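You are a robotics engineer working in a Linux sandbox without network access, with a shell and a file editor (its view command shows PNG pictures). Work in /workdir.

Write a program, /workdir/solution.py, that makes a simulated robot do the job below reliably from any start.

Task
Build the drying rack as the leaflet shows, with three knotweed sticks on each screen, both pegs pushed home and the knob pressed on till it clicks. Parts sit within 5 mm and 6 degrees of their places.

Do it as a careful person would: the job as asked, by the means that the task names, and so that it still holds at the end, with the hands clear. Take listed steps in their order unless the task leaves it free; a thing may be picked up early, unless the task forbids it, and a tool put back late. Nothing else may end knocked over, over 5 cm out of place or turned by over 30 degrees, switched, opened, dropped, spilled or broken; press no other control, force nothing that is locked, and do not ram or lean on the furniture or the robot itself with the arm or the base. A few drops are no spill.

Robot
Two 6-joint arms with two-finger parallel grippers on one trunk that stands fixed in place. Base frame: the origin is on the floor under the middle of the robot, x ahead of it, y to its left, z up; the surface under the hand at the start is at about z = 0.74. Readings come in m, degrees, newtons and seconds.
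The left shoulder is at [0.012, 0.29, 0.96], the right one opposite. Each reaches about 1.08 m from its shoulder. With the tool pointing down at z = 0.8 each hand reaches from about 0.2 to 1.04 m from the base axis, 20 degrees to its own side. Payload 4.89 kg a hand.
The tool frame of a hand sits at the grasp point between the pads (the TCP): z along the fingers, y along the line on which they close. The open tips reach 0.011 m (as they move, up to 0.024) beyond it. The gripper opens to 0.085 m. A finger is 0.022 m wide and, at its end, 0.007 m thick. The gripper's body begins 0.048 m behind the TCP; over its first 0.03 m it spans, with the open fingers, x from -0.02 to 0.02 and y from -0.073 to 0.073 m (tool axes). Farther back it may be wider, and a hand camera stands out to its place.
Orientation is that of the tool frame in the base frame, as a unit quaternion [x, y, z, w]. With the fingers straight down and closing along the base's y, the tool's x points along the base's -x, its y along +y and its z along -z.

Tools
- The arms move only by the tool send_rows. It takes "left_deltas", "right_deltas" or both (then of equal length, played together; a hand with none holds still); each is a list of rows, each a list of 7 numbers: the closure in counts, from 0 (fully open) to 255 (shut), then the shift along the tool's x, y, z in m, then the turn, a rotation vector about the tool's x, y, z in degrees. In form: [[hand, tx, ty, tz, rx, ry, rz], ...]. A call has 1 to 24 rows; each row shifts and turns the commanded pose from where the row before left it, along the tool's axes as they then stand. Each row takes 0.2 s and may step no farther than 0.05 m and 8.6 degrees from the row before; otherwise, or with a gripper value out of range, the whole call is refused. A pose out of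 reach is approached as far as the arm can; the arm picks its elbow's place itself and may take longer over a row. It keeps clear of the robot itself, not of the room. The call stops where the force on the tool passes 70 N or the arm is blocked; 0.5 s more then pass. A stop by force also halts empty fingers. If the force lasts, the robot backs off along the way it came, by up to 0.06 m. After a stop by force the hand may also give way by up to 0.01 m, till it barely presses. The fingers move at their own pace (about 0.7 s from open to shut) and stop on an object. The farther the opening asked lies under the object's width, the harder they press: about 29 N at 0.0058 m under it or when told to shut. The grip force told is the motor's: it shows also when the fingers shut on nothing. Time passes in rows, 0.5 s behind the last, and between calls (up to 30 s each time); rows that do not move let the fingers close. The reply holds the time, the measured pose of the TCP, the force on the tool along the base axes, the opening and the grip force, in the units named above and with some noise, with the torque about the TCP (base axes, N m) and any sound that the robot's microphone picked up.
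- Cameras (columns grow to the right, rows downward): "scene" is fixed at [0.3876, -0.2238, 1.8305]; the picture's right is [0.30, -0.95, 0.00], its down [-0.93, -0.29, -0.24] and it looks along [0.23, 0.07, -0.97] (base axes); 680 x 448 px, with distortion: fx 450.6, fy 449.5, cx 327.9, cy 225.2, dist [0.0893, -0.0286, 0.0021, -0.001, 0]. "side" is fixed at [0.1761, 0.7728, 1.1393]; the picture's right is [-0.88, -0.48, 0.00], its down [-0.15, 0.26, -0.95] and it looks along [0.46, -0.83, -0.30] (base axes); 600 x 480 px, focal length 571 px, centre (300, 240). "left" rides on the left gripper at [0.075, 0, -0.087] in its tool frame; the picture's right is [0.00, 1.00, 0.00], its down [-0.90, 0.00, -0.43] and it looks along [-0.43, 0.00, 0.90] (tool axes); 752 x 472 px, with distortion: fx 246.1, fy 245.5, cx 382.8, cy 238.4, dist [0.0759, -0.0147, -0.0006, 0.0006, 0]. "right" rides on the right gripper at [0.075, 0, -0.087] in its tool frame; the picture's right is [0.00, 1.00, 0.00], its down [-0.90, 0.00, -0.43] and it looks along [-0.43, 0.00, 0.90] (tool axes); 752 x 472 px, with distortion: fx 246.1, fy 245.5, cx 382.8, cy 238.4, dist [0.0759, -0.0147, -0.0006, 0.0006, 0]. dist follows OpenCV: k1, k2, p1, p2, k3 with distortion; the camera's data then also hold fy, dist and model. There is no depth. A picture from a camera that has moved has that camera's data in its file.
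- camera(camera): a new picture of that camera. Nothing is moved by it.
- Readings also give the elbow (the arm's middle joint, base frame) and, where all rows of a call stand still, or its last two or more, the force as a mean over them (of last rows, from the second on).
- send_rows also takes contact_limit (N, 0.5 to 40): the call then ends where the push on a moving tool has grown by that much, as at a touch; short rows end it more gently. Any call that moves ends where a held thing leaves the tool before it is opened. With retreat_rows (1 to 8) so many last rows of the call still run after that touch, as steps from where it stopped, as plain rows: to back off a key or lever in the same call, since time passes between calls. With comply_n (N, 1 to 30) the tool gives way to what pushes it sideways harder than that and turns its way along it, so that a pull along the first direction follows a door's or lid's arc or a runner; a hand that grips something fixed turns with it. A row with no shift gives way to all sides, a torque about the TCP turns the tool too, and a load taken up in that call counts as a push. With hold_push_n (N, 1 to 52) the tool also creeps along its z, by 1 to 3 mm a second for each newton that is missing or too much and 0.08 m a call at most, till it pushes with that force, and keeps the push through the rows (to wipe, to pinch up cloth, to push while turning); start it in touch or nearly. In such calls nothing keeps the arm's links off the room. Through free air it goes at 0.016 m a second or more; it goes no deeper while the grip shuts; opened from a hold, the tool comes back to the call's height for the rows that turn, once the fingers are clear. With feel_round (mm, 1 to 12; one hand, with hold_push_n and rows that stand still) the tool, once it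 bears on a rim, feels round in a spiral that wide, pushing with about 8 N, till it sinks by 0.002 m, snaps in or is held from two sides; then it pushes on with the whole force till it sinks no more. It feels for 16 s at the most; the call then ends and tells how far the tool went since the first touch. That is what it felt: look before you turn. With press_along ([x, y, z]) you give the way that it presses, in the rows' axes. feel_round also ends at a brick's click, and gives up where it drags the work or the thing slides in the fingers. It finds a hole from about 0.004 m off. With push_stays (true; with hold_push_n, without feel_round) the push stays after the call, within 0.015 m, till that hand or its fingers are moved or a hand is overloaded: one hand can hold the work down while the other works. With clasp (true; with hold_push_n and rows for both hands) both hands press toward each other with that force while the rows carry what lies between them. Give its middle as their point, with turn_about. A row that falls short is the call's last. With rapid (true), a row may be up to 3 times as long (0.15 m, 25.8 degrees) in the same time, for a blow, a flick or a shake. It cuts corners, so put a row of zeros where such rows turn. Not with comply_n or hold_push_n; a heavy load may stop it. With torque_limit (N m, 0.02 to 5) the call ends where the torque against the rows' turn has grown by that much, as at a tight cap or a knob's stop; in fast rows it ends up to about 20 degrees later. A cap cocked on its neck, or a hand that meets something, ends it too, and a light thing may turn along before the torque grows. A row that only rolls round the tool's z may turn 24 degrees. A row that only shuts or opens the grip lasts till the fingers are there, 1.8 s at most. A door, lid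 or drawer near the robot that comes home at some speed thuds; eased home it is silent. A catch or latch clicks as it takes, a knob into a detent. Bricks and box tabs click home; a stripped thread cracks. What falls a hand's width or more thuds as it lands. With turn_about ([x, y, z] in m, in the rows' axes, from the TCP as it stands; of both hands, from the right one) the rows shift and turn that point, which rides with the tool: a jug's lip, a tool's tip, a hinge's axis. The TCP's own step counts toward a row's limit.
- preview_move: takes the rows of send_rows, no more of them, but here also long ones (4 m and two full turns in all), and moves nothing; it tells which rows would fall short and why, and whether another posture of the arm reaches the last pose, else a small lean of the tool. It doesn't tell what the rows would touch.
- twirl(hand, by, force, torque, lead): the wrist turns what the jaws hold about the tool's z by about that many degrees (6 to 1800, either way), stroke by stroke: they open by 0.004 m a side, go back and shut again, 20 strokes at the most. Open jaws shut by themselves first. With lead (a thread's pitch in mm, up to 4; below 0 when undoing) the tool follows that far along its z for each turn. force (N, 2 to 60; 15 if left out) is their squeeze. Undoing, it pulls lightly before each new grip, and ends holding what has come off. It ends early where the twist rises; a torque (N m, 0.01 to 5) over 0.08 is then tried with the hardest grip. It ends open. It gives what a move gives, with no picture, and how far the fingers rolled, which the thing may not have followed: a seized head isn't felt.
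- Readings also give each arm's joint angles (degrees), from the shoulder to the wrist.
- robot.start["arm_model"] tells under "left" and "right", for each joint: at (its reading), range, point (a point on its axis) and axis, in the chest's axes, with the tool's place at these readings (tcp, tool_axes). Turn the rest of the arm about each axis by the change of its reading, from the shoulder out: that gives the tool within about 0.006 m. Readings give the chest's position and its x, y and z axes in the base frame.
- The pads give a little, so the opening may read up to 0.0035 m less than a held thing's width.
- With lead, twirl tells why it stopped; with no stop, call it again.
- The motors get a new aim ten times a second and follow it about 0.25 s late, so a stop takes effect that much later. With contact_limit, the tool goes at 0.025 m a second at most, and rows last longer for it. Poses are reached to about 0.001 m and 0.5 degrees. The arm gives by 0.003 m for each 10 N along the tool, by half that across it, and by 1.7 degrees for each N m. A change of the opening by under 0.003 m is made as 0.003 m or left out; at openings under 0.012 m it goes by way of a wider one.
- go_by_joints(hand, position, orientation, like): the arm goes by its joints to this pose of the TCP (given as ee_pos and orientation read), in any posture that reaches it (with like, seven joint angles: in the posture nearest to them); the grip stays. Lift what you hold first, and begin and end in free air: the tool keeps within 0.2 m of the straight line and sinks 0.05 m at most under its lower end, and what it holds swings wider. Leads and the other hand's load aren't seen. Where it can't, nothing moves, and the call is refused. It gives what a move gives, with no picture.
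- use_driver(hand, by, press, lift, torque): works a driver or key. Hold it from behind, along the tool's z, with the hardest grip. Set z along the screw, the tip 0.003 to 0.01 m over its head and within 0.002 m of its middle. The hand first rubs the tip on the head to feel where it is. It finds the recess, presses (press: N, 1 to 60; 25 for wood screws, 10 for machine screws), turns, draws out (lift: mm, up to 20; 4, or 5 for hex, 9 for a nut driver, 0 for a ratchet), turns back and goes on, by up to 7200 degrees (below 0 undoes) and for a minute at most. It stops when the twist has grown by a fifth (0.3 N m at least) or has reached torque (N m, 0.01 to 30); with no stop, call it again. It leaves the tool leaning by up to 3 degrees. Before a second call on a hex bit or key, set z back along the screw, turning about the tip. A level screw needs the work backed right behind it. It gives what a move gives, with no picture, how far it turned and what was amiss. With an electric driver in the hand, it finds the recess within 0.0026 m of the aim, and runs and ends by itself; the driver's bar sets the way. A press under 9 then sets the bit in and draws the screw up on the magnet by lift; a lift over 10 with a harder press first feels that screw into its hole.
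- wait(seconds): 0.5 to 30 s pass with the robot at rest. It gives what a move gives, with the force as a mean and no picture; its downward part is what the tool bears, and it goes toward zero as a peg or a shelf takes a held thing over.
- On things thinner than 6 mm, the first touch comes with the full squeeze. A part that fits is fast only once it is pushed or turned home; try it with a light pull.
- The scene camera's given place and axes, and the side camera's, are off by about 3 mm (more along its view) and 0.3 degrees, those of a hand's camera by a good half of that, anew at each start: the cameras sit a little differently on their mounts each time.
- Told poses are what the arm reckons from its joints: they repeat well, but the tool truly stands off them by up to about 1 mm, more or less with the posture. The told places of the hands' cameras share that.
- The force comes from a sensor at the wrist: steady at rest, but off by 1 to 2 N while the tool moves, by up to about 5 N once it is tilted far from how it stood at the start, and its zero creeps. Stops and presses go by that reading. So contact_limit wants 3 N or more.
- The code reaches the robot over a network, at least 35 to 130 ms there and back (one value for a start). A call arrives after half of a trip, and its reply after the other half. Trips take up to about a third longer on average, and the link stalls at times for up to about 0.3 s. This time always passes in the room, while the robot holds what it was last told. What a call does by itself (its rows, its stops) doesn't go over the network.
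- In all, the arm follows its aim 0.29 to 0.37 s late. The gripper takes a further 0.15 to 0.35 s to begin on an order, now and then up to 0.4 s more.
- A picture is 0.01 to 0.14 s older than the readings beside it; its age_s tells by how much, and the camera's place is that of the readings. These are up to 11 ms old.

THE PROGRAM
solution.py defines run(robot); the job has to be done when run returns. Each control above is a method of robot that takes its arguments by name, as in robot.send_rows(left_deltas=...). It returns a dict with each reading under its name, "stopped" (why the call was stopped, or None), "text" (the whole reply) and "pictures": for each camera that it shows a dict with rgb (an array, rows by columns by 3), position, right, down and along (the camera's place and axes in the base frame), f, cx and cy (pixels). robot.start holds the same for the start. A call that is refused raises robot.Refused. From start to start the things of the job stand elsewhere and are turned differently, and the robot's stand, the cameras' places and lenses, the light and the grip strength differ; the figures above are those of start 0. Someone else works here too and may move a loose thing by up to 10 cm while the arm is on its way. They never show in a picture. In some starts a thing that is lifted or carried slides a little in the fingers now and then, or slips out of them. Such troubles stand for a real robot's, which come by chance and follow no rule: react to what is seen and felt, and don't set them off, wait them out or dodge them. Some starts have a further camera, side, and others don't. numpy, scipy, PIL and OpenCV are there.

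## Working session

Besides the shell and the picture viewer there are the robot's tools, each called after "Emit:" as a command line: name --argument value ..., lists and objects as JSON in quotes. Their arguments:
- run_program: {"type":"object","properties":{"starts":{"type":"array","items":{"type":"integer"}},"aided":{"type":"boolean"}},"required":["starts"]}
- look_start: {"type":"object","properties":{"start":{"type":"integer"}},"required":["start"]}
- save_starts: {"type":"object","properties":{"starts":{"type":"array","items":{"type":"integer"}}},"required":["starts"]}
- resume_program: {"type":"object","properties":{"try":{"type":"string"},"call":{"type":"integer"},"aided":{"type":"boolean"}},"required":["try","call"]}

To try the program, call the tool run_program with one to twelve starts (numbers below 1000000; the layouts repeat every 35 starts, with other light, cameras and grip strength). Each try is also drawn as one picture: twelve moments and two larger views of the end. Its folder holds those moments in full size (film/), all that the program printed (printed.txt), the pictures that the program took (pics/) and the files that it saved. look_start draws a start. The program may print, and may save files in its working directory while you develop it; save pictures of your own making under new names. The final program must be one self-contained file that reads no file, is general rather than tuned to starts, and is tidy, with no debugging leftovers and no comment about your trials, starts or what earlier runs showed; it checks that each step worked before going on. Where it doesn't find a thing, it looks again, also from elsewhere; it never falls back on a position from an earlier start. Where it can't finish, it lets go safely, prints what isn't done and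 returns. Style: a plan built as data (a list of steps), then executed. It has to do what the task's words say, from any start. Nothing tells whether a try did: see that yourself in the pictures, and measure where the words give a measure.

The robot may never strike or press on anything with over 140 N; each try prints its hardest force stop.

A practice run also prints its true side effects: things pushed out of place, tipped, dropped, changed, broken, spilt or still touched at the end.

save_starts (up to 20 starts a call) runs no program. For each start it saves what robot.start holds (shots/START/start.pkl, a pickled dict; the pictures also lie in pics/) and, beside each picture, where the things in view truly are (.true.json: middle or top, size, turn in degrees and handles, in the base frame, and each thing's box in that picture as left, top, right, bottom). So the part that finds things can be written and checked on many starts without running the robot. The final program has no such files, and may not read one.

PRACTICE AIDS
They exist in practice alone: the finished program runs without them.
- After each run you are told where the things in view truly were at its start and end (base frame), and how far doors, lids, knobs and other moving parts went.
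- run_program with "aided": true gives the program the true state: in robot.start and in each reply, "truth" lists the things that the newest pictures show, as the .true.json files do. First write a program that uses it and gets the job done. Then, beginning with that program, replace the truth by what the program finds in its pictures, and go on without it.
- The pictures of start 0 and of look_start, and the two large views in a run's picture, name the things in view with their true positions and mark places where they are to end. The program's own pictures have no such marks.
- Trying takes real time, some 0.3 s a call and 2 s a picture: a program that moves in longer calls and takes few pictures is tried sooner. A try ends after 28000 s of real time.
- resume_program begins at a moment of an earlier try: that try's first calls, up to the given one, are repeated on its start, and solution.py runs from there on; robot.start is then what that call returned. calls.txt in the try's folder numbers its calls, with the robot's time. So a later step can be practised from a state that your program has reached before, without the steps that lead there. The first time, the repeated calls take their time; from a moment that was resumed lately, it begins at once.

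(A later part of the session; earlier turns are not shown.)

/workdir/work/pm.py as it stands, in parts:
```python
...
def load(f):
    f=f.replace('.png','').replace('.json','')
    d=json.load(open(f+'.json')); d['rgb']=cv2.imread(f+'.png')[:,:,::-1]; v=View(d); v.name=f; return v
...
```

```bash
cd /workdir; cat work/pm.py work/mo.py work/mont.py work/tab.py work/cal1.py; python work/tab.py
```

```text
# parametric models for measuring
import sys,json,glob
for f in ('a_geo','c_vis'): exec(open(f'/workdir/src/{f}.py').read())
def load(f):
    f=f.replace('.png','').replace('.json','')
    d=json.load(open(f+'.json')); d['rgb']=cv2.imread(f+'.png')[:,:,::-1]; v=View(d); v.name=f; return v
def plate(L,W,z,xs):  # xs: list of (x0,x1,halfwidth) holes sorted
    P=[];x=-L
    for a,b,h in xs:
        P+=[box((x,a),W,z)]+mirrored([box((a,b),(h,W),z)],Y); x=b
    return P+[box((x,L),W,z)]
M={}
M['base']=(dict(sx=66.5,sw=5.5,sl=30.7),lambda p:Shape(plate(95,62,(-32,0),[(-p['sx']-p['sw'],-p['sx']+p['sw'],p['sl']),(p['sx']-p['sw'],p['sx']+p['sw'],p['sl'])])))
M['rail']=(dict(sx=66.5,sw=5.7,sl=12.7,h=4.2),lambda p:Shape(plate(100,22,(0,12),[(-p['sx']-p['sw'],-p['sx']+p['sw'],p['sl']),(-p['h'],p['h'],p['h']),(p['sx']-p['sw'],p['sx']+p['sw'],p['sl'])]),2))
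def side(p):
    P=[box(5,55,(0,p['H'])),loft((5,p['bw'],(p['bz']+4,0)),(3,p['bw']-2,(p['bz'],p['bz'])))]
    P+=[box(5,p['tw'],(p['H'],p['h0']))]+mirrored([box(5,(p['hw'],p['tw']),(p['h0'],p['h1']))],Y)
    P+=[loft((5,p['tw'],(p['h1'],p['t0'])),(p['tx'],p['ty'],(p['t1'],p['t1'])))]
    for k in range(3):
        z=p['r0']+k*p['pitch']
        P+=[loft(((5,p['rx']),p['rl'],(z-p['rh'],z-p['rc'])),((5,p['rx']),p['rl']-p['rcl'],(z,z)))]
    return Shape(P,2)
M['side']=(dict(H=142,bw=30,bz=-24,tw=12,hw=4.7,h0=154.5,h1=164,t0=168,t1=172,tx=3,ty=10,r0=12,pitch=44,rx=13,rl=55,rh=8,rc=2.5,rcl=4),side)
def screen(p):
    P=[box(69,(p['b0'],p['b1']),(0,22)),box(p['pw'],(p['p0'],p['b0']),(p['pz0'],p['pz1']))]
    S=[loft(((p['si'],p['so']),(p['b1'],p['st']),(p['sz0'],p['sz1'])),((p['si']+p['tp'],p['so']-p['tp']),(p['se'],p['se']),(p['sz0']+p['tz'],p['sz1']-p['tz'])))]
    S+=[box((x-p['lw'],x+p['lw']),(p['b1'],p['r0']),(p['lz0'],p['lz1'])) for x in (p['lp'],2*p['lp'])]
    cx=(2*p['lp']-p['cw'],2*p['lp']+p['cw']); cz=(p['lz1'],p['cz']); n=p['np']; w=p['nw']
    S+=mirrored([box(cx,(w,n-w),cz),box(cx,(n+w,p['ce']),cz)],Y)
    P+=mirrored(S,X)+[box(p['lw'],(p['b1'],p['r0']),(p['lz0'],p['lz1'])),box(p['si'],(p['r0'],p['r1']),(p['sz0'],p['rz']))]
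    return Shape(P,2)
M['screen']=(dict(b0=-61,b1=-55,pw=8,p0=-79,pz0=2,pz1=20,si=52,so=60,st=45,se=55,sz0=0,sz1=12,tp=2.5,tz=2,lw=4.5,lp=17.5,r0=47,r1=53,lz0=2,lz1=6,cw=2.5,cz=12,np=34,nw=9,ce=47,rz=10),screen)
M['peg']=(dict(hl=16,hw=7,h0=-4,h1=12,sw=4,sh=4,s0=20,s1=26,tw=2.5,th=2.5),lambda p:Shape([box((-p['hl'],0),p['hw'],(p['h0'],p['h1'])),loft(((0,p['s0']),p['sw'],p['sh']),((p['s1'],p['s1']),p['tw'],p['th']))],1))
M['knob']=(dict(pr=3.8,pl=-10,pc=2.8,cr=10.5,ch=2,nr=8,nz=8,hr=13,h0=14,h1=25,tr=11,t=28),lambda p:Shape([lathe((p['pc'],p['pl']),(p['pr'],p['pl']+2),(p['pr'],0)),lathe((p['cr'],0),(p['cr'],p['ch']),(p['nr'],p['nz'])),lathe((p['nr'],p['nz']),(p['hr'],p['h0']),(p['hr'],p['h1']),(p['tr'],p['t']))],1.5))
M['stick']=(dict(r=8,l=49),lambda p:Shape([lathe((p['r'],-p['l']),(p['r'],p['l']))[:,[2,0,1]]],3))
def pads(p,w=85.2):
    return Shape(mirrored([loft((p['w'],(w/2+p['o'],w/2+p['t']),(p['z1']-37.5,p['z1']-p['c'])),(p['w']-p['c'],(w/2+p['o'],w/2+p['t']),(p['z1'],p['z1'])))],Y),1)
M['pads']=(dict(w=11,o=0,t=6.5,z1=11,c=1.5),pads)
def draw(shape,T,views,others=(),tile=480,tinted=True,pad=15):
    ims=[]
    for v in views:
        o=Outline(shape,T,v,others,3,tinted)
        if not len(o.local): continue
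        lo=o.pixels.min(0)-pad; hi=o.pixels.max(0)+pad; s=tile/(hi-lo).max()
        A=np.array([[s,0,-lo[0]*s],[0,s,-lo[1]*s]])
        im=cv2.warpAffine(np.clip(255*(v.rgb/255)**0.75,0,255).astype(np.uint8)[:,:,::-1].copy(),A,(tile,tile),flags=cv2.INTER_CUBIC)
        for p,b in zip((o.pixels-lo)*s,o.bare): cv2.circle(im,(int(p[0]*8),int(p[1]*8)),7,(255,0,0) if b else (0,255,255),-1,cv2.LINE_AA,3)
        ims.append(im)
    return ims
def tiles(ims,cols,out='/workdir/work/m.png'):
    ims=ims+[0*ims[0]]*(-len(ims)%cols)
    cv2.imwrite(out,np.vstack([np.hstack(ims[i:i+cols]) for i in range(0,len(ims),cols)]))
import numpy as np, time, os, sys
from scipy.spatial.transform import Rotation as Rot
DOWN=np.array([[-1.,0,0],[0,1,0],[0,0,-1]])
def Rz(d): return Rot.from_euler('z',d,degrees=True).as_matrix()
def Ry(d): return Rot.from_euler('y',d,degrees=True).as_matrix()
def Rx(d): return Rot.from_euler('x',d,degrees=True).as_matrix()
CAMP=np.array([0.075,0,-0.087])
CAMR=np.array([[0,1,0],[-0.903,0,-0.429],[-0.429,0,0.903]]).T
def look_pose(eye,target,down):
    a=np.array(target,float)-eye; a/=np.linalg.norm(a)
    d=np.array(down,float); d-=a*(a@d); d/=np.linalg.norm(d); r=np.cross(d,a)
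    R=np.array([r,d,a]).T@CAMR.T
    u,_,vt=np.linalg.svd(R); R=u@vt
    return np.array(eye)-R@CAMP,R
class Bot:
    def __init__(s,robot):
        s.r=robot; s.last=robot.start; s.grip={'left':0,'right':0}
    def pose(s,h):
        return np.array(s.last[h+'_ee_pos']),Rot.from_quat(s.last[h+'_orientation']).as_matrix()
    def rows(s,h,way,step=0.045,turn=8.0):
        p,R=s.pose(h); rows=[]
        for q,Q in way:
            q=np.array(q,float)
            rv=Rot.from_matrix(R.T@Q).as_rotvec()
            n=max(1,int(np.ceil(max(np.linalg.norm(q-p)/step,np.degrees(np.linalg.norm(rv))/turn))))
            d=(q-p)/n
            for i in range(n):
                rows.append([s.grip[h],*map(float,R.T@d),*map(float,np.degrees(rv)/n)])
                R=R@Rot.from_rotvec(rv/n).as_matrix()
            p=q
        return rows
    def go(s,h,*way,step=0.045,turn=8.0,**kw):
        rows=s.rows(h,way,step,turn)
        for i in range(0,len(rows),24):
            s.last=s.r.send_rows(**{h+'_deltas':rows[i:i+24]},**kw)
            if s.last['stopped']: print('STOP',s.last['stopped']); break
        p,R=s.pose(h)
        print(h,'t',s.last['time_s'],'at',p,'err',np.round((p-way[-1][0])*1000,1),round(np.degrees(Rot.from_matrix(R.T@way[-1][1]).magnitude()),2),'F',s.last[h+'_force'],'M',s.last[h+'_moment'],'w',s.last[h+'_grip_width'],s.last[h+'_joint angles'],'pics',list(s.last.get('pictures',{})))
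        return s.last
    def hand(s,h,c):
        s.grip[h]=c
        s.last=s.r.send_rows(**{h+'_deltas':[[c,0,0,0,0,0,0]]})
        print(h,'grip',c,s.last[h+'_grip_width'],s.last[h+'_finger_force'],s.last['time_s'],s.last[h+'_force'])
        return s.last
    def pic(s,c):
        r=s.r.camera(camera=c); return r['pictures'][c]
import sys, cv2, numpy as np
def mont(files, cols, out, scale=1.0, crop=None):
    ims=[]
    for f in files:
        im=cv2.imread(f)
        if crop: im=im[crop[1]:crop[3],crop[0]:crop[2]]
        im=cv2.resize(im,None,fx=scale,fy=scale,interpolation=cv2.INTER_CUBIC if scale>1 else cv2.INTER_AREA)
        cv2.putText(im,f[-28:],(3,14),cv2.FONT_HERSHEY_SIMPLEX,0.45,(0,255,255),1)
        ims.append(im)
    h=max(i.shape[0] for i in ims); w=max(i.shape[1] for i in ims)
    rows=(len(ims)+cols-1)//cols
    M=np.zeros((rows*h,cols*w,3),np.uint8)
    for k,i in enumerate(ims):
        M[k//cols*h:k//cols*h+i.shape[0],k%cols*w:k%cols*w+i.shape[1]]=i
    cv2.imwrite(out,M)
if __name__=='__main__':
    import argparse
    p=argparse.ArgumentParser(); p.add_argument('files',nargs='+'); p.add_argument('-c',type=int,default=2); p.add_argument('-o',default='/workdir/work/m.png'); p.add_argument('-s',type=float,default=1); p.add_argument('--crop',type=int,nargs=4)
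    a=p.parse_args(); mont(a.files,a.c,a.o,a.s,a.crop)
import json,glob,pickle
for s in range(35):
    T={}
    for c in ['scene','left','right','side']:
        try: d=json.load(open(f'shots/{s}/pics/000_{c}.true.json'))
        except: continue
        for t in d['things']:
            T[(t['name'],tuple(t['centre']))]=t
    st=pickle.load(open(f'shots/{s}/start.pkl','rb'))
    print('==',s,'chest',st['chest position'],st['chest axes'][0],list(st['pictures']),'sh',st['arm_model']['left']['point'][0], st['pictures']['scene']['rgb'].shape, st['pictures']['left']['rgb'].shape,round(st['pictures']['left']['f']))
    names={}
    for (n,c),t in T.items(): names.setdefault(n,[]).append(t)
    for n,l in names.items():
        if 'stick' in n:
            l2=[t for t in l if t['tilt']<3 or t['tilt']>8]
            print('  ',n[-6:],len(l),'loose',[(*t['centre'],t['yaw'],t['tilt']) for t in l2])
        else: print('  ',n[-6:],[(*t['centre'],t['yaw'],t['tilt']) for t in l], set(tuple(t['size']) for t in l) if s<3 else '')
from pm import *
from scipy.spatial import cKDTree
MOUNT=pose([0.075,0,-0.087],Rotation.from_matrix(np.array([[0,1,0],[-0.9031,0,-0.4294],[-0.4294,0,0.9031]]).T).as_matrix())
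p,mk=M['pads']; p=dict(p)
V=[load(f'/workdir/shots/{s}/pics/000_{h}') for s in list(range(39))+[1001,1002,50003,50004] for h in ('left','right')]
for v in V: v.T=MOUNT
sh=mk(p); R=[]
for v in V:
    f=fit(sh,np.eye(4),[v],doubt=(1.5,1.5,1.5,.1,.1,.1),tinted=False); R.append(f)
tw=np.array([twist_between(np.eye(4),f.T) for f in R])*[1e3,1e3,1e3,57.3,57.3,57.3]
print(tw.mean(0).round(2),tw.std(0).round(2),np.round([f.score for f in R],2),R[0].spread)
tiles([draw(sh,R[i].T,[V[i]],tile=960,tinted=False)[0][:350] for i in (0,1,5,6)],2)
== 0 chest [-0.0, -0.0, 0.9599] [1.0, 0.0, 0.0] ['scene', 'right', 'left', 'side'] sh [0.06, 0.42, 0.0] (448, 680, 3) (472, 752, 3) 246
   k base [(0.741, -0.054, 0.756, -96.0, 0)] {(0.19, 0.124, 0.032)}
   k side [(0.585, -0.444, 0.848, -90.0, 0), (0.735, -0.436, 0.848, 90.0, 0)] {(0.018, 0.11, 0.197)}
   p rail [(0.619, -0.366, 0.755, 179.0, 0)] {(0.2, 0.044, 0.012)}
    stick 9 loose [(0.905, -0.336, 0.748, -36.0, 0), (0.592, -0.142, 0.748, 43.0, 0)]
   screen [(0.556, 0.111, 0.76, 28.0, 0), (0.73, 0.15, 0.76, -90.0, 0), (0.73, 0.303, 0.76, -90.0, 0)] {(0.138, 0.134, 0.022)}
== 1 chest [0.0001, -0.0, 0.96] [1.0, 0.0004, 0.0] ['scene', 'right', 'left', 'side'] sh [0.06, 0.42, 0.0] (448, 680, 3) (472, 752, 3) 246
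   k base [(0.673, -0.144, 0.756, 6.0, 0)] {(0.19, 0.124, 0.032)}
   k side [(0.535, -0.544, 0.848, -90.0, 0), (0.685, -0.536, 0.848, 90.0, 0)] {(0.018, 0.11, 0.197)}
   p rail [(0.61, -0.465, 0.755, 0.0, 0)] {(0.2, 0.044, 0.012)}
    stick 9 loose [(0.533, -0.612, 0.748, -170.0, 0), (0.498, -0.261, 0.753, -112.0, 12), (0.784, -0.284, 0.748, 91.0, 0), (0.616, -0.26, 0.748, 26.0, 0)]
   screen [(0.52, 0.034, 0.76, -1.0, 0), (0.671, 0.038, 0.76, -91.0, 0), (0.725, 0.204, 0.76, 88.0, 0)] {(0.138, 0.134, 0.022)}
== 2 chest [-0.0001, -0.0, 0.9599] [1.0, 0.0004, 0.0] ['scene', 'right', 'left', 'side'] sh [0.06, 0.42, 0.0] (448, 680, 3) (472, 752, 3) 246
   k base [(0.639, -0.087, 0.756, -93.0, 0)] {(0.19, 0.124, 0.032)}
   k side [(0.535, -0.494, 0.848, -90.0, 0), (0.685, -0.486, 0.848, 90.0, 0)] {(0.018, 0.11, 0.197)}
   p rail [(0.61, -0.415, 0.755, 0.0, 0)] {(0.2, 0.044, 0.012)}
    stick 9 loose [(0.621, -0.555, 0.748, 175.0, 0), (0.502, -0.224, 0.748, 179.0, 0), (0.798, -0.263, 0.748, 80.0, 0)]
   screen [(0.541, 0.111, 0.76, -91.0, 0), (0.688, 0.109, 0.76, -91.0, 0), (0.689, 0.262, 0.76, -91.0, 0)] {(0.138, 0.134, 0.022)}
== 3 chest [-0.0, 0.0002, 0.9599] [1.0, 0.0, 0.0] ['scene', 'right', 'left', 'side'] sh [0.06, 0.42, 0.0] (448, 680, 3) (472, 752, 3) 246
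   k base [(0.674, -0.069, 0.756, 92.0, 0)] 
   k side [(0.529, -0.453, 0.848, -88.0, 0), (0.678, -0.441, 0.848, 92.0, 0)] 
   p rail [(0.601, -0.372, 0.755, 2.0, 0)] 
    stick 9 loose [(0.543, -0.131, 0.748, 1.0, 0), (0.495, -0.018, 0.748, 120.0, 0)]
   screen [(0.505, 0.115, 0.76, 1.0, 0), (0.686, 0.139, 0.76, -92.0, 0), (0.691, 0.292, 0.76, -92.0, 0)] 
== 4 chest [0.0001, 0.0, 0.96] [1.0, 0.0004, 0.0] ['scene', 'right', 'left', 'side'] sh [0.06, 0.42, 0.0] (448, 680, 3) (472, 752, 3) 246
   k base [(0.757, -0.01, 0.756, -94.0, 0)] 
   k side [(0.585, -0.394, 0.848, -90.0, 0), (0.735, -0.386, 0.848, 90.0, 0)] 
   p rail [(0.683, -0.333, 0.755, 177.0, 0)] 
    stick 9 loose [(0.612, -0.096, 0.748, 171.0, 0), (0.823, -0.271, 0.748, -94.0, 0), (0.966, -0.272, 0.748, -76.0, 0)]
   screen [(0.548, 0.169, 0.76, -17.0, 0), (0.73, 0.2, 0.76, -90.0, 0), (0.73, 0.353, 0.76, -90.0, 0)] 
== 5 chest [-0.0, -0.0001, 0.96] [1.0, 0.0004, 0.0] ['scene', 'right', 'left', 'side'] sh [0.06, 0.42, 0.0] (448, 680, 3) (472, 752, 3) 246
   k base [(0.677, -0.062, 0.756, 87.0, 0)] 
   k side [(0.508, -0.448, 0.848, -92.0, 0), (0.658, -0.446, 0.848, 88.0, 0)] 
   p rail [(0.586, -0.372, 0.755, -2.0, 0)] 
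    stick 9 loose [(0.47, -0.048, 0.748, -54.0, 0), (0.504, -0.16, 0.748, 158.0, 0), (0.753, -0.321, 0.755, -21.0, 56)]
   screen [(0.518, 0.113, 0.76, 5.0, 0), (0.68, 0.15, 0.76, -90.0, 0), (0.662, 0.318, 0.76, 87.0, 0)] 
== 6 chest [0.0002, -0.0001, 0.96] [1.0, 0.0004, 0.0] ['scene', 'right', 'left', 'side'] sh [0.06, 0.42, 0.0] (448, 680, 3) (472, 752, 3) 246
   k base [(0.771, -0.05, 0.756, -92.0, 0)] 
   k side [(0.61, -0.464, 0.848, -88.0, 0), (0.759, -0.452, 0.848, 92.0, 0)] 
   p rail [(0.683, -0.383, 0.755, 2.0, 0)] 
    stick 9 loose [(0.495, -0.182, 0.748, 80.0, 0)]
   screen [(0.553, 0.063, 0.759, -41.0, 6), (0.73, 0.15, 0.76, -90.0, 0), (0.73, 0.303, 0.76, -90.0, 0)] 
== 7 chest [-0.0002, -0.0001, 0.96] [1.0, 0.0004, 0.0] ['scene', 'right', 'left', 'side'] sh [0.06, 0.42, 0.0] (448, 680, 3) (472, 752, 3) 246
   k base [(0.654, -0.18, 0.756, -21.0, 0)] 
   k side [(0.535, -0.544, 0.848, -90.0, 0), (0.685, -0.536, 0.848, 90.0, 0)] 
   p rail [(0.567, -0.465, 0.755, 179.0, 0)] 
    stick 9 loose [(0.839, -0.423, 0.748, 145.0, 0)]
   screen [(0.525, 0.053, 0.76, -91.0, 0), (0.699, 0.004, 0.76, -171.0, 0), (0.675, 0.203, 0.76, -91.0, 0)] 
== 8 chest [0.0, -0.0001, 0.96] [1.0, 0.0004, 0.0] ['scene', 'right', 'left', 'side'] sh [0.06, 0.42, 0.0] (448, 680, 3) (472, 752, 3) 246
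   k base [(0.753, -0.044, 0.756, 172.0, 0)] 
   k side [(0.635, -0.394, 0.848, -90.0, 0), (0.785, -0.386, 0.848, 90.0, 0)] 
   p rail [(0.66, -0.331, 0.755, 173.0, 0)] 
    stick 9 loose [(0.744, 0.078, 0.748, 159.0, 0), (0.898, -0.29, 0.748, 106.0, 0)]
   screen [(0.633, 0.2, 0.76, -90.0, 0), (0.78, 0.2, 0.76, -90.0, 0), (0.78, 0.353, 0.76, -90.0, 0)] 
== 9 chest [0.0001, 0.0, 0.96] [1.0, 0.0004, 0.0] ['scene', 'right', 'left', 'side'] sh [0.06, 0.42, 0.0] (448, 680, 3) (472, 752, 3) 246
   k base [(0.696, -0.01, 0.756, -98.0, 0)] 
   k side [(0.585, -0.394, 0.848, -90.0, 0), (0.735, -0.386, 0.848, 90.0, 0)] 
   p rail [(0.66, -0.315, 0.755, 0.0, 0)] 
    stick 9 loose [(0.857, -0.26, 0.748, 91.0, 23), (0.807, -0.069, 0.748, 104.0, 0)]
   screen [(0.594, 0.195, 0.76, -87.0, 0), (0.741, 0.203, 0.76, -87.0, 0), (0.783, 0.368, 0.76, 5.0, 0)] 
== 10 chest [-0.0001, 0.0001, 0.9599] [1.0, 0.0, 0.0] ['scene', 'right', 'left', 'side'] sh [0.06, 0.42, 0.0] (448, 680, 3) (472, 752, 3) 246
   k base [(0.673, 0.004, 0.756, -94.0, 0)] 
   k side [(0.49, -0.408, 0.848, -89.0, 0), (0.64, -0.398, 0.848, 91.0, 0)] 
   p rail [(0.564, -0.328, 0.755, 1.0, 0)] 
    stick 9 loose [(0.397, -0.319, 0.748, 93.0, 0), (0.531, -0.094, 0.748, 156.0, 0), (0.755, -0.321, 0.753, -148.0, 9)]
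   screen [(0.462, 0.107, 0.759, -88.0, 6), (0.63, 0.2, 0.76, -90.0, 0), (0.63, 0.353, 0.76, -90.0, 0)] 
== 11 chest [-0.0001, 0.0, 0.9601] [1.0, 0.0004, 0.0] ['scene', 'right', 'left', 'side'] sh [0.06, 0.42, 0.0] (448, 680, 3) (472, 752, 3) 246
   k base [(0.685, -0.16, 0.756, -90.0, 0)] 
   k side [(0.525, -0.561, 0.848, -92.0, 0), (0.675, -0.557, 0.848, 88.0, 0)] 
   p rail [(0.602, -0.484, 0.755, -2.0, 0)] 
    stick 9 loose [(0.464, -0.1, 0.748, 5.0, 0), (0.565, -0.241, 0.748, 63.0, 0), (0.801, -0.407, 0.748, 106.0, 37)]
   screen [(0.555, 0.039, 0.76, -89.0, 0), (0.702, 0.043, 0.76, -89.0, 0), (0.698, 0.196, 0.76, -89.0, 0)] 
== 12 chest [-0.0, 0.0, 0.9602] [1.0, 0.0, 0.0] ['scene', 'right', 'left', 'side'] sh [0.06, 0.42, 0.0] (448, 680, 3) (472, 752, 3) 246
   k base [(0.816, -0.065, 0.756, -86.0, 0)] 
   k side [(0.613, -0.456, 0.848, -89.0, 0), (0.763, -0.445, 0.848, 91.0, 0)] 
   p rail [(0.687, -0.375, 0.755, 1.0, 0)] 
    stick 9 loose [(0.578, -0.02, 0.748, -158.0, 0), (0.652, -0.132, 0.748, 127.0, 0), (0.888, -0.343, 0.748, 87.0, 62)]
   screen [(0.624, 0.111, 0.76, -76.0, 0), (0.818, 0.124, 0.76, 179.0, 0), (0.78, 0.303, 0.76, -90.0, 0)] 
== 13 chest [-0.0, 0.0001, 0.96] [1.0, 0.0, 0.0] ['scene', 'right', 'left', 'side'] sh [0.06, 0.42, 0.0] (448, 680, 3) (472, 752, 3) 246
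   k base [(0.664, -0.036, 0.756, 26.0, 0)] 
   k side [(0.539, -0.41, 0.848, -90.0, 0), (0.689, -0.401, 0.848, 90.0, 0)] 
   p rail [(0.614, -0.331, 0.755, 0.0, 0)] 
    stick 9 loose []
   screen [(0.533, 0.2, 0.76, -90.0, 0), (0.727, 0.172, 0.76, 1.0, 0), (0.71, 0.35, 0.76, -70.0, 0)] 
== 14 chest [-0.0001, 0.0001, 0.9599] [1.0, 0.0, 0.0] ['scene', 'right', 'left', 'side'] sh [0.06, 0.42, 0.0] (448, 680, 3) (472, 752, 3) 246
   k base [(0.819, -0.027, 0.756, -87.0, 0)] 
   k side [(0.625, -0.41, 0.848, -86.0, 0), (0.774, -0.391, 0.848, 94.0, 0)] 
   p rail [(0.694, -0.326, 0.755, 4.0, 0)] 
    stick 9 loose [(0.635, -0.121, 0.748, 175.0, 0), (0.718, -0.085, 0.748, 100.0, 0), (0.912, -0.327, 0.748, 51.0, 141)]
   screen [(0.593, 0.034, 0.751, 17.0, 0), (0.805, 0.207, 0.76, -89.0, 0), (0.804, 0.36, 0.76, -89.0, 0)] 
== 15 chest [-0.0001, 0.0, 0.96] [1.0, 0.0, 0.0] ['scene', 'right', 'left', 'side'] sh [0.06, 0.42, 0.0] (448, 680, 3) (472, 752, 3) 246
   k base [(0.521, -0.15, 0.756, -98.0, 0)] 
   k side [(0.371, -0.552, 0.848, -93.0, 0), (0.521, -0.551, 0.848, 87.0, 0)] 
   p rail [(0.45, -0.476, 0.755, -3.0, 0)] 
    stick 9 loose [(0.269, -0.237, 0.748, 88.0, 0), (0.345, -0.135, 0.748, -116.0, 0), (0.667, -0.44, 0.748, 133.0, 0), (0.621, -0.188, 0.748, -87.0, 0)]
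   screen [(0.342, 0.02, 0.76, -12.0, 0), (0.53, 0.05, 0.76, -90.0, 0), (0.53, 0.203, 0.76, -90.0, 0)] 
== 16 chest [0.0, 0.0001, 0.9599] [1.0, 0.0, 0.0] ['scene', 'right', 'left', 'side'] sh [0.06, 0.42, 0.0] (448, 680, 3) (472, 752, 3) 246
   k base [(0.756, -0.099, 0.756, 6.0, 0)] 
   k side [(0.635, -0.444, 0.848, -90.0, 0), (0.785, -0.436, 0.848, 90.0, 0)] 
   p rail [(0.71, -0.365, 0.755, 0.0, 0)] 
    stick 9 loose [(0.534, -0.151, 0.748, -85.0, 0), (0.898, -0.293, 0.748, -87.0, 0)]
   screen [(0.593, 0.137, 0.76, -172.0, 0), (0.774, 0.141, 0.76, -89.0, 0), (0.866, 0.307, 0.759, -83.0, 6)] 
== 17 chest [0.0001, -0.0, 0.96] [1.0, 0.0004, 0.0] ['scene', 'right', 'left', 'side'] sh [0.06, 0.42, 0.0] (448, 680, 3) (472, 752, 3) 246
   k base [(0.782, -0.145, 0.756, -87.0, 0)] 
   k side [(0.635, -0.544, 0.848, -90.0, 0), (0.785, -0.536, 0.848, 90.0, 0)] 
   p rail [(0.71, -0.465, 0.755, 0.0, 0)] 
    stick 9 loose [(0.633, -0.268, 0.748, 177.0, 0), (0.879, -0.146, 0.748, 87.0, 0), (0.866, -0.409, 0.756, 3.0, 10)]
   screen [(0.626, 0.058, 0.76, -91.0, 0), (0.773, 0.055, 0.76, -91.0, 0), (0.865, 0.209, 0.759, -93.0, 7)] 
== 18 chest [0.0001, -0.0002, 0.9601] [1.0, 0.0004, 0.0] ['scene', 'right', 'left', 'side'] sh [0.06, 0.42, 0.0] (448, 680, 3) (472, 752, 3) 246
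   k base [(0.718, -0.16, 0.756, 24.0, 0)] 
   k side [(0.585, -0.544, 0.848, -90.0, 0), (0.735, -0.536, 0.848, 90.0, 0)] 
   p rail [(0.66, -0.465, 0.755, 0.0, 0)] 
    stick 9 loose [(0.495, -0.298, 0.748, -90.0, 0), (0.903, -0.439, 0.748, 144.0, 0)]
   screen [(0.576, 0.04, 0.76, -92.0, 0), (0.723, 0.035, 0.76, -92.0, 0), (0.728, 0.188, 0.76, -92.0, 0)] 
== 19 chest [0.0, 0.0, 0.96] [1.0, 0.0004, 0.0] ['scene', 'right', 'left', 'side'] sh [0.06, 0.42, 0.0] (448, 680, 3) (472, 752, 3) 246
   k base [(0.764, -0.214, 0.756, -91.0, 0)] 
   k side [(0.585, -0.594, 0.848, -90.0, 0), (0.735, -0.586, 0.848, 90.0, 0)] 
   p rail [(0.66, -0.515, 0.755, 0.0, 0)] 
    stick 9 loose [(0.479, -0.38, 0.748, -88.0, 0), (0.617, -0.284, 0.748, 19.0, 0)]
   screen [(0.547, 0.011, 0.76, -166.0, 0), (0.719, 0.006, 0.76, -89.0, 0), (0.717, 0.159, 0.76, -89.0, 0)] 
== 20 chest [-0.0, 0.0, 0.96] [1.0, 0.0, 0.0] ['scene', 'right', 'left', 'side'] sh [0.06, 0.42, 0.0] (448, 680, 3) (472, 752, 3) 246
   k base [(0.674, -0.158, 0.756, -100.0, 0)] 
   k side [(0.528, -0.548, 0.848, -91.0, 0), (0.678, -0.542, 0.848, 89.0, 0)] 
   p rail [(0.605, -0.47, 0.755, -1.0, 0)] 
    stick 9 loose [(0.432, -0.194, 0.748, -100.0, 0), (0.569, -0.23, 0.748, -87.0, 0), (0.494, -0.105, 0.748, -74.0, 0), (0.778, -0.423, 0.754, 155.0, 136)]
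   screen [(0.537, 0.049, 0.76, -90.0, 0), (0.684, 0.05, 0.76, -90.0, 0), (0.683, 0.203, 0.76, -90.0, 0)] 
== 21 chest [-0.0001, -0.0001, 0.9598] [1.0, 0.0004, 0.0] ['scene', 'right', 'left', 'side'] sh [0.06, 0.42, 0.0] (448, 680, 3) (472, 752, 3) 246
   k base [(0.717, -0.177, 0.756, 177.0, 0)] 
   k side [(0.585, -0.544, 0.848, -90.0, 0), (0.735, -0.536, 0.848, 90.0, 0)] 
   p rail [(0.702, -0.454, 0.755, 178.0, 0)] 
    stick 9 loose [(0.69, -0.605, 0.748, 6.0, 0), (0.832, -0.322, 0.748, 90.0, 0)]
   screen [(0.585, 0.029, 0.76, -94.0, 0), (0.738, -0.005, 0.76, -89.0, 0), (0.798, 0.173, 0.76, 174.0, 0)] 
== 22 chest [0.0001, -0.0001, 0.96] [1.0, 0.0, 0.0] ['scene', 'right', 'left', 'side'] sh [0.06, 0.42, 0.0] (448, 680, 3) (472, 752, 3) 246
   k base [(0.664, -0.088, 0.756, -14.0, 0)] 
   k side [(0.526, -0.496, 0.848, -91.0, 0), (0.676, -0.49, 0.848, 89.0, 0)] 
   p rail [(0.602, -0.418, 0.755, -1.0, 0)] 
    stick 9 loose [(0.475, -0.048, 0.748, 144.0, 0), (0.5, -0.213, 0.748, 19.0, 0), (0.798, -0.316, 0.748, -86.0, 0)]
   screen [(0.506, 0.103, 0.76, 26.0, 0), (0.686, 0.081, 0.76, 88.0, 0), (0.68, 0.253, 0.76, -90.0, 0)] 
== 23 chest [-0.0, -0.0001, 0.9601] [1.0, 0.0004, 0.0] ['scene', 'right', 'left', 'side'] sh [0.06, 0.42, 0.0] (448, 680, 3) (472, 752, 3) 246
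   k base [(0.686, -0.097, 0.756, -89.0, 0)] 
   k side [(0.535, -0.494, 0.848, -90.0, 0), (0.685, -0.486, 0.848, 90.0, 0)] 
   p rail [(0.61, -0.415, 0.755, 0.0, 0)] 
    stick 9 loose [(0.581, -0.581, 0.748, 129.0, 0), (0.537, -0.211, 0.748, 8.0, 0), (0.781, -0.202, 0.748, 91.0, 0)]
   screen [(0.546, 0.098, 0.76, -87.0, 0), (0.693, 0.106, 0.76, -87.0, 0), (0.685, 0.259, 0.76, -87.0, 0)] 
== 24 chest [-0.0, -0.0001, 0.9601] [1.0, 0.0004, 0.0] ['scene', 'right', 'left', 'side'] sh [0.06, 0.42, 0.0] (448, 680, 3) (472, 752, 3) 246
   k base [(0.731, -0.156, 0.756, -88.0, 0)] 
   k side [(0.585, -0.544, 0.848, -90.0, 0), (0.735, -0.536, 0.848, 90.0, 0)] 
   p rail [(0.66, -0.465, 0.755, 0.0, 0)] 
    stick 9 loose [(0.49, -0.296, 0.748, 92.0, 0), (0.598, -0.23, 0.748, -96.0, 0), (0.832, -0.397, 0.748, -101.0, 0)]
   screen [(0.562, 0.008, 0.76, 109.0, 0), (0.734, 0.045, 0.76, -90.0, 0), (0.769, 0.203, 0.76, 89.0, 0)] 
== 25 chest [0.0001, -0.0, 0.9599] [1.0, 0.0004, 0.0] ['scene', 'right', 'left', 'side'] sh [0.06, 0.42, 0.0] (448, 680, 3) (472, 752, 3) 246
   k base [(0.734, -0.097, 0.756, -3.0, 0)] 
   k side [(0.585, -0.494, 0.848, -90.0, 0), (0.735, -0.486, 0.848, 90.0, 0)] 
   p rail [(0.66, -0.415, 0.755, 0.0, 0)] 
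    stick 9 loose [(0.601, -0.195, 0.748, 0.0, 0), (0.863, -0.358, 0.748, 90.0, 20)]
   screen [(0.552, 0.112, 0.76, -81.0, 0), (0.726, 0.081, 0.76, 9.0, 0), (0.73, 0.253, 0.76, -90.0, 0)] 
== 26 chest [0.0001, -0.0002, 0.96] [1.0, 0.0004, 0.0] ['scene', 'right', 'left', 'side'] sh [0.06, 0.42, 0.0] (448, 680, 3) (472, 752, 3) 246
   k base [(0.591, -0.21, 0.756, -93.0, 0)] 
   k side [(0.416, -0.603, 0.848, -90.0, 0), (0.566, -0.596, 0.848, 90.0, 0)] 
   p rail [(0.492, -0.524, 0.755, 0.0, 0)] 
    stick 9 loose [(0.351, -0.159, 0.748, 56.0, 0), (0.416, -0.319, 0.748, 3.0, 0), (0.458, -0.284, 0.748, -179.0, 0), (0.704, -0.449, 0.748, 87.0, 0)]
   screen [(0.403, -0.007, 0.76, -75.0, 0), (0.58, 0.0, 0.76, -90.0, 0), (0.58, 0.153, 0.76, -90.0, 0)] 
== 27 chest [-0.0002, 0.0, 0.9598] [1.0, 0.0004, 0.0] ['scene', 'right', 'left', 'side'] sh [0.06, 0.42, 0.0] (448, 680, 3) (472, 752, 3) 246
   k base [(0.755, -0.105, 0.756, -92.0, 0)] 
   k side [(0.578, -0.501, 0.848, -90.0, 0), (0.728, -0.494, 0.848, 90.0, 0)] 
   p rail [(0.653, -0.422, 0.755, 0.0, 0)] 
    stick 9 loose [(0.832, -0.276, 0.748, 87.0, 0), (0.703, -0.258, 0.757, -174.0, 0), (0.62, -0.182, 0.748, -149.0, 0)]
   screen [(0.572, 0.046, 0.76, 13.0, 0), (0.736, 0.102, 0.76, -90.0, 0), (0.735, 0.255, 0.76, -90.0, 0)] 
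== 28 chest [0.0001, -0.0001, 0.96] [1.0, 0.0004, 0.0] ['scene', 'right', 'left', 'side'] sh [0.06, 0.42, 0.0] (448, 680, 3) (472, 752, 3) 246
   k base [(0.635, -0.11, 0.756, -90.0, 0)] 
   k side [(0.485, -0.494, 0.848, -90.0, 0), (0.635, -0.486, 0.848, 90.0, 0)] 
   p rail [(0.519, -0.429, 0.755, 2.0, 0)] 
    stick 9 loose [(0.635, -0.56, 0.748, -19.0, 0), (0.727, -0.294, 0.748, -99.0, 0), (0.508, -0.205, 0.748, 16.0, 0)]
   screen [(0.45, 0.033, 0.76, 69.0, 0), (0.67, 0.076, 0.76, -3.0, 0), (0.626, 0.235, 0.76, -91.0, 0)] 
== 29 chest [0.0, 0.0001, 0.96] [1.0, 0.0, 0.0] ['scene', 'right', 'left', 'side'] sh [0.06, 0.42, 0.0] (448, 680, 3) (472, 752, 3) 246
   k base [(0.685, -0.11, 0.756, -90.0, 0)] 
   k side [(0.52, -0.505, 0.848, -92.0, 0), (0.67, -0.502, 0.848, 88.0, 0)] 
   p rail [(0.597, -0.428, 0.755, -2.0, 0)] 
    stick 9 loose [(0.546, -0.187, 0.748, -43.0, 0), (0.802, -0.1, 0.748, -86.0, 0), (0.496, -0.105, 0.748, 11.0, 0)]
   screen [(0.509, 0.078, 0.76, 76.0, 0), (0.684, 0.11, 0.76, -89.0, 0), (0.682, 0.263, 0.76, -89.0, 0)] 
== 30 chest [0.0001, -0.0001, 0.96] [1.0, 0.0004, 0.0] ['scene', 'right', 'left', 'side'] sh [0.06, 0.42, 0.0] (448, 680, 3) (472, 752, 3) 246
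   k base [(0.735, -0.06, 0.756, -90.0, 0)] 
   k side [(0.585, -0.444, 0.848, -90.0, 0), (0.735, -0.436, 0.848, 90.0, 0)] 
   p rail [(0.66, -0.365, 0.755, 0.0, 0)] 
    stick 9 loose [(0.554, -0.15, 0.753, -64.0, 35), (0.838, -0.15, 0.748, -91.0, 0), (0.863, -0.334, 0.748, -94.0, 0), (0.864, 0.018, 0.748, 87.0, 0)]
   screen [(0.553, 0.135, 0.76, 134.0, 0), (0.734, 0.148, 0.76, -90.0, 0), (0.735, 0.301, 0.76, -90.0, 0)] 
== 31 chest [0.0003, 0.0001, 0.9599] [1.0, 0.0004, 0.0] ['scene', 'right', 'left', 'side'] sh [0.06, 0.42, 0.0] (448, 680, 3) (472, 752, 3) 246
   k base [(0.635, -0.21, 0.756, -90.0, 0)] 
   k side [(0.485, -0.594, 0.848, -90.0, 0), (0.635, -0.586, 0.848, 90.0, 0)] 
   p rail [(0.56, -0.515, 0.755, 0.0, 0)] 
    stick 9 loose [(0.381, -0.274, 0.748, -78.0, 0), (0.726, -0.187, 0.748, 91.0, 0), (0.478, -0.292, 0.748, -167.0, 0), (0.749, -0.487, 0.748, 86.0, 67)]
   screen [(0.468, -0.007, 0.76, -108.0, 0), (0.636, -0.007, 0.76, -94.0, 0), (0.623, 0.157, 0.76, 172.0, 0)] 
== 32 chest [0.0001, -0.0001, 0.96] [1.0, 0.0004, 0.0] ['scene', 'right', 'left', 'side'] sh [0.06, 0.42, 0.0] (448, 680, 3) (472, 752, 3) 246
   k base [(0.666, -0.107, 0.756, -94.0, 0)] 
   k side [(0.467, -0.507, 0.848, -93.0, 0), (0.618, -0.508, 0.848, 87.0, 0)] 
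   p rail [(0.592, -0.43, 0.755, 2.0, 0)] 
    stick 9 loose [(0.368, -0.21, 0.748, 54.0, 38), (0.511, -0.187, 0.748, -32.0, 0)]
   screen [(0.5, 0.098, 0.76, -92.0, 0), (0.647, 0.093, 0.76, -92.0, 0), (0.652, 0.246, 0.76, -92.0, 0)] 
== 33 chest [0.0001, 0.0001, 0.96] [1.0, 0.0004, 0.0] ['scene', 'right', 'left', 'side'] sh [0.06, 0.42, 0.0] (448, 680, 3) (472, 752, 3) 246
   k base [(0.591, -0.164, 0.756, -120.0, 0)] 
   k side [(0.435, -0.544, 0.848, -90.0, 0), (0.585, -0.536, 0.848, 90.0, 0)] 
   p rail [(0.51, -0.465, 0.755, 0.0, 0)] 
    stick 9 loose [(0.341, -0.341, 0.748, -84.0, 0), (0.682, -0.399, 0.754, 5.0, 24)]
   screen [(0.438, 0.047, 0.76, -88.0, 0), (0.585, 0.053, 0.76, -88.0, 0), (0.579, 0.206, 0.76, -88.0, 0)] 
== 34 chest [-0.0001, -0.0001, 0.96] [1.0, 0.0, 0.0] ['scene', 'right', 'left', 'side'] sh [0.06, 0.42, 0.0] (448, 680, 3) (472, 752, 3) 246
   k base [(0.635, -0.11, 0.756, -90.0, 0)] 
   k side [(0.498, -0.507, 0.848, -91.0, 0), (0.648, -0.502, 0.848, 89.0, 0)] 
   p rail [(0.574, -0.43, 0.755, -1.0, 0)] 
    stick 9 loose [(0.392, -0.459, 0.748, 86.0, 0), (0.503, -0.18, 0.748, 158.0, 0), (0.744, -0.055, 0.748, -91.0, 0), (0.734, -0.185, 0.748, -96.0, 0)]
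   screen [(0.445, 0.097, 0.76, -17.0, 0), (0.63, 0.1, 0.76, -90.0, 0), (0.63, 0.253, 0.76, -90.0, 0)] 
```

View /workdir/start0/pics/000_scene.png

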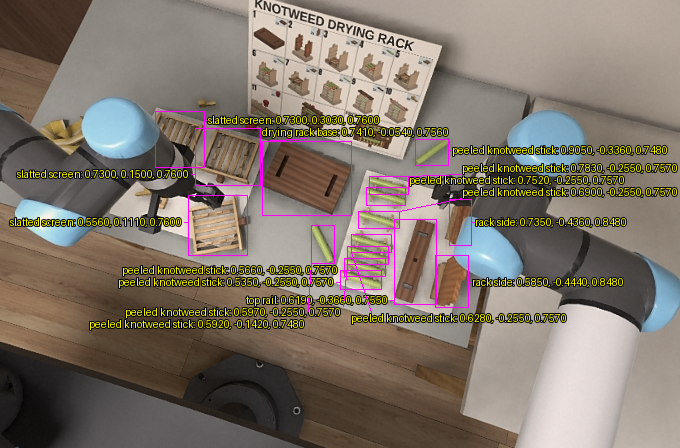

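```bash
cd /workdir; ls runs; python work/mont.py runs/007_start5/pics/00{2,5}_left.png runs/007_start5/pics/00{3,6,9}_right.png runs/007_start5/pics/011_scene.png -c 2 -o work/m.png; cat shots/0/pics/000_scene.true.json | head -c 2500; python -c "
import pickle
st=pickle.load(open('shots/0/start.pkl','rb'))
print(st['arm_model']); print(st.keys())
r=pickle.load(open('work/cal2.pkl','rb')); print(type(r))
"
```

```text
003_start0
004_start0
005_start0
007_start0
007_start1
007_start10
007_start11
007_start2
007_start3
007_start4
007_start5
007_start6
007_start7
007_start8
007_start9
008_start0
{"time_s": 0.0, "things": [{"name": "drying rack base", "centre": [0.741, -0.054, 0.756], "size": [0.19, 0.124, 0.032], "yaw": -96.0, "tilt": 0, "foot_top_z": [0.74, 0.772], "box": [262, 141, 351, 215]}, {"name": "rack side", "centre": [0.585, -0.444, 0.848], "size": [0.018, 0.11, 0.197], "yaw": -90.0, "tilt": 0, "foot_top_z": [0.75, 0.947], "box": [435, 255, 468, 307]}, {"name": "rack side", "centre": [0.735, -0.436, 0.848], "size": [0.018, 0.11, 0.197], "yaw": 90.0, "tilt": 0, "foot_top_z": [0.75, 0.947], "box": [449, 199, 471, 245]}, {"name": "top rail", "centre": [0.619, -0.366, 0.755], "size": [0.2, 0.044, 0.012], "yaw": 179.0, "tilt": 0, "foot_top_z": [0.749, 0.761], "box": [394, 219, 436, 304]}, {"name": "peeled knotweed stick", "centre": [0.535, -0.255, 0.757], "size": [0.098, 0.016, 0.016], "yaw": -90.0, "tilt": 6, "foot_top_z": [0.748, 0.766], "box": [340, 270, 381, 289]}, {"name": "peeled knotweed stick", "centre": [0.566, -0.255, 0.757], "size": [0.098, 0.016, 0.016], "yaw": -90.0, "tilt": 6, "foot_top_z": [0.748, 0.766], "box": [344, 258, 385, 276]}, {"name": "peeled knotweed stick", "centre": [0.597, -0.255, 0.757], "size": [0.098, 0.016, 0.016], "yaw": -90.0, "tilt":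 6, "foot_top_z": [0.748, 0.766], "box": [347, 246, 388, 264]}, {"name": "peeled knotweed stick", "centre": [0.628, -0.255, 0.757], "size": [0.098, 0.016, 0.016], "yaw": -90.0, "tilt": 6, "foot_top_z": [0.748, 0.766], "box": [351, 234, 391, 252]}, {"name": "peeled knotweed stick", "centre": [0.905, -0.336, 0.748], "size": [0.098, 0.016, 0.016], "yaw": -36.0, "tilt": 0, "foot_top_z": [0.74, 0.756], "box": [415, 139, 448, 165]}, {"name": "peeled knotweed stick", "centre": [0.69, -0.255, 0.757], "size": [0.098, 0.016, 0.016], "yaw": -90.0, "tilt": 6, "foot_top_z": [0.748, 0.766], "box": [358, 211, 399, 228]}, {"name": "peeled knotweed stick", "centre": [0.592, -0.142, 0.748], "size": [0.098, 0.016, 0.016], "yaw": 43.0, "tilt": 0, "foot_top_z": [0.74, 0.756], "box": [311, 225, 334, 263]}, {"name": "peeled knotweed stick", "centre": [0.752, -0.255, 0.757], "size": [0.098, 0.016, 0.016], "yaw": -90.0, "tilt": 6, "foot_top_z": [0.748, 0.766], "box": [366, 187, 405, 205]}, {"name": "peeled knotweed stick", "centre": [0.783, -0.255, 0.757], "size": [0.098, 0.016, 0.016], "yaw": -90.0, "tilt": 6, "foot_top_z": [0.748, 0.766], "box": [369, 176, 408, 194]}, {"name": "slatted screen", "centre": [0.556, 0.111, 0.76], "size": [0.138, 0.134, 0.022], "yaw": 28.0, "tilt": 0, "foot_top_z": [0.749, {'left': {'at': [20.13, 12.68, 0.0, 91.73, 104.4, 89.97, 20.12], 'range': [[-170.0, 170.0], [-95.0, 112.0], [0.0, 0.0], [2.0, 164.0], [-66.0, 273.0], [-170.0, 170.0], [-175.0, 175.0]], 'point': [[0.06, 0.42, 0.0], [0.0125, 0.2904, 0.0], [0.0125, 0.2904, 0.0], [0.1452, 0.3813, 0.4146], [0.5017, 0.2507, 0.317], [0.458, 0.1314, 0.317], [0.5518, 0.097, 0.217]], 'axis': [[0.0, 0.0, -1.0], [0.3441, 0.9389, 0.0], [0.0, 0.0, 0.0], [0.3441, 0.9389, 0.0], [-0.3441, -0.9389, 0.0], [0.9389, -0.3441, -0.0003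], [0.0004, 0.0004, 1.0]], 'slides': [False, False, False, False, False, False, False], 'tcp': [0.5518, 0.0969, 0.075], 'tool_axes': [[-1.0, 0.0002, 0.0004], [0.0002, 1.0, -0.0004], [-0.0004, -0.0004, -1.0]]}, 'right': {'at': [-10.03, 13.92, 0.0, 84.08, 98.01, 90.01, -10.01], 'range': [[-170.0, 170.0], [-95.0, 112.0], [0.0, 0.0], [2.0, 164.0], [-66.0, 273.0], [-170.0, 170.0], [-175.0, 175.0]], 'point': [[0.06, -0.42, 0.0], [0.084, -0.2841, 0.0], [0.084, -0.2841, 0.0], [0.1619, -0.4309, 0.4125], [0.5442, -0.4985, 0.358], [0.5663, -0.3734, 0.358], [0.6648, -0.3909, 0.258]], 'axis': [[0.0, 0.0, 1.0], [0.1741, 0.9847, 0.0], [0.0, 0.0, 0.0], [0.1741, 0.9847, 0.0], [-0.1741, -0.9847, 0.0], [-0.9847, 0.1741, -0.0002], [0.0001, -0.0002, -1.0]], 'slides': [False, False, False, False, False, False, False], 'tcp': [0.6648, -0.3909, 0.1159], 'tool_axes': [[-1.0, 0.0003, -0.0001], [0.0003, 1.0, -0.0002], [0.0001, -0.0002, -1.0]]}}
dict_keys(['stopped', 'text', 'time_s', 'left_ee_pos', 'left_orientation', 'left_force', 'left_moment', 'left_grip_width', 'left_finger_force', 'left_joint angles', 'left_elbow', 'right_ee_pos', 'right_orientation', 'right_force', 'right_moment', 'right_grip_width', 'right_finger_force', 'right_joint angles', 'right_elbow', 'chest position', 'chest axes', 'pictures', 'arm_model'])
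<class 'tuple'>
```

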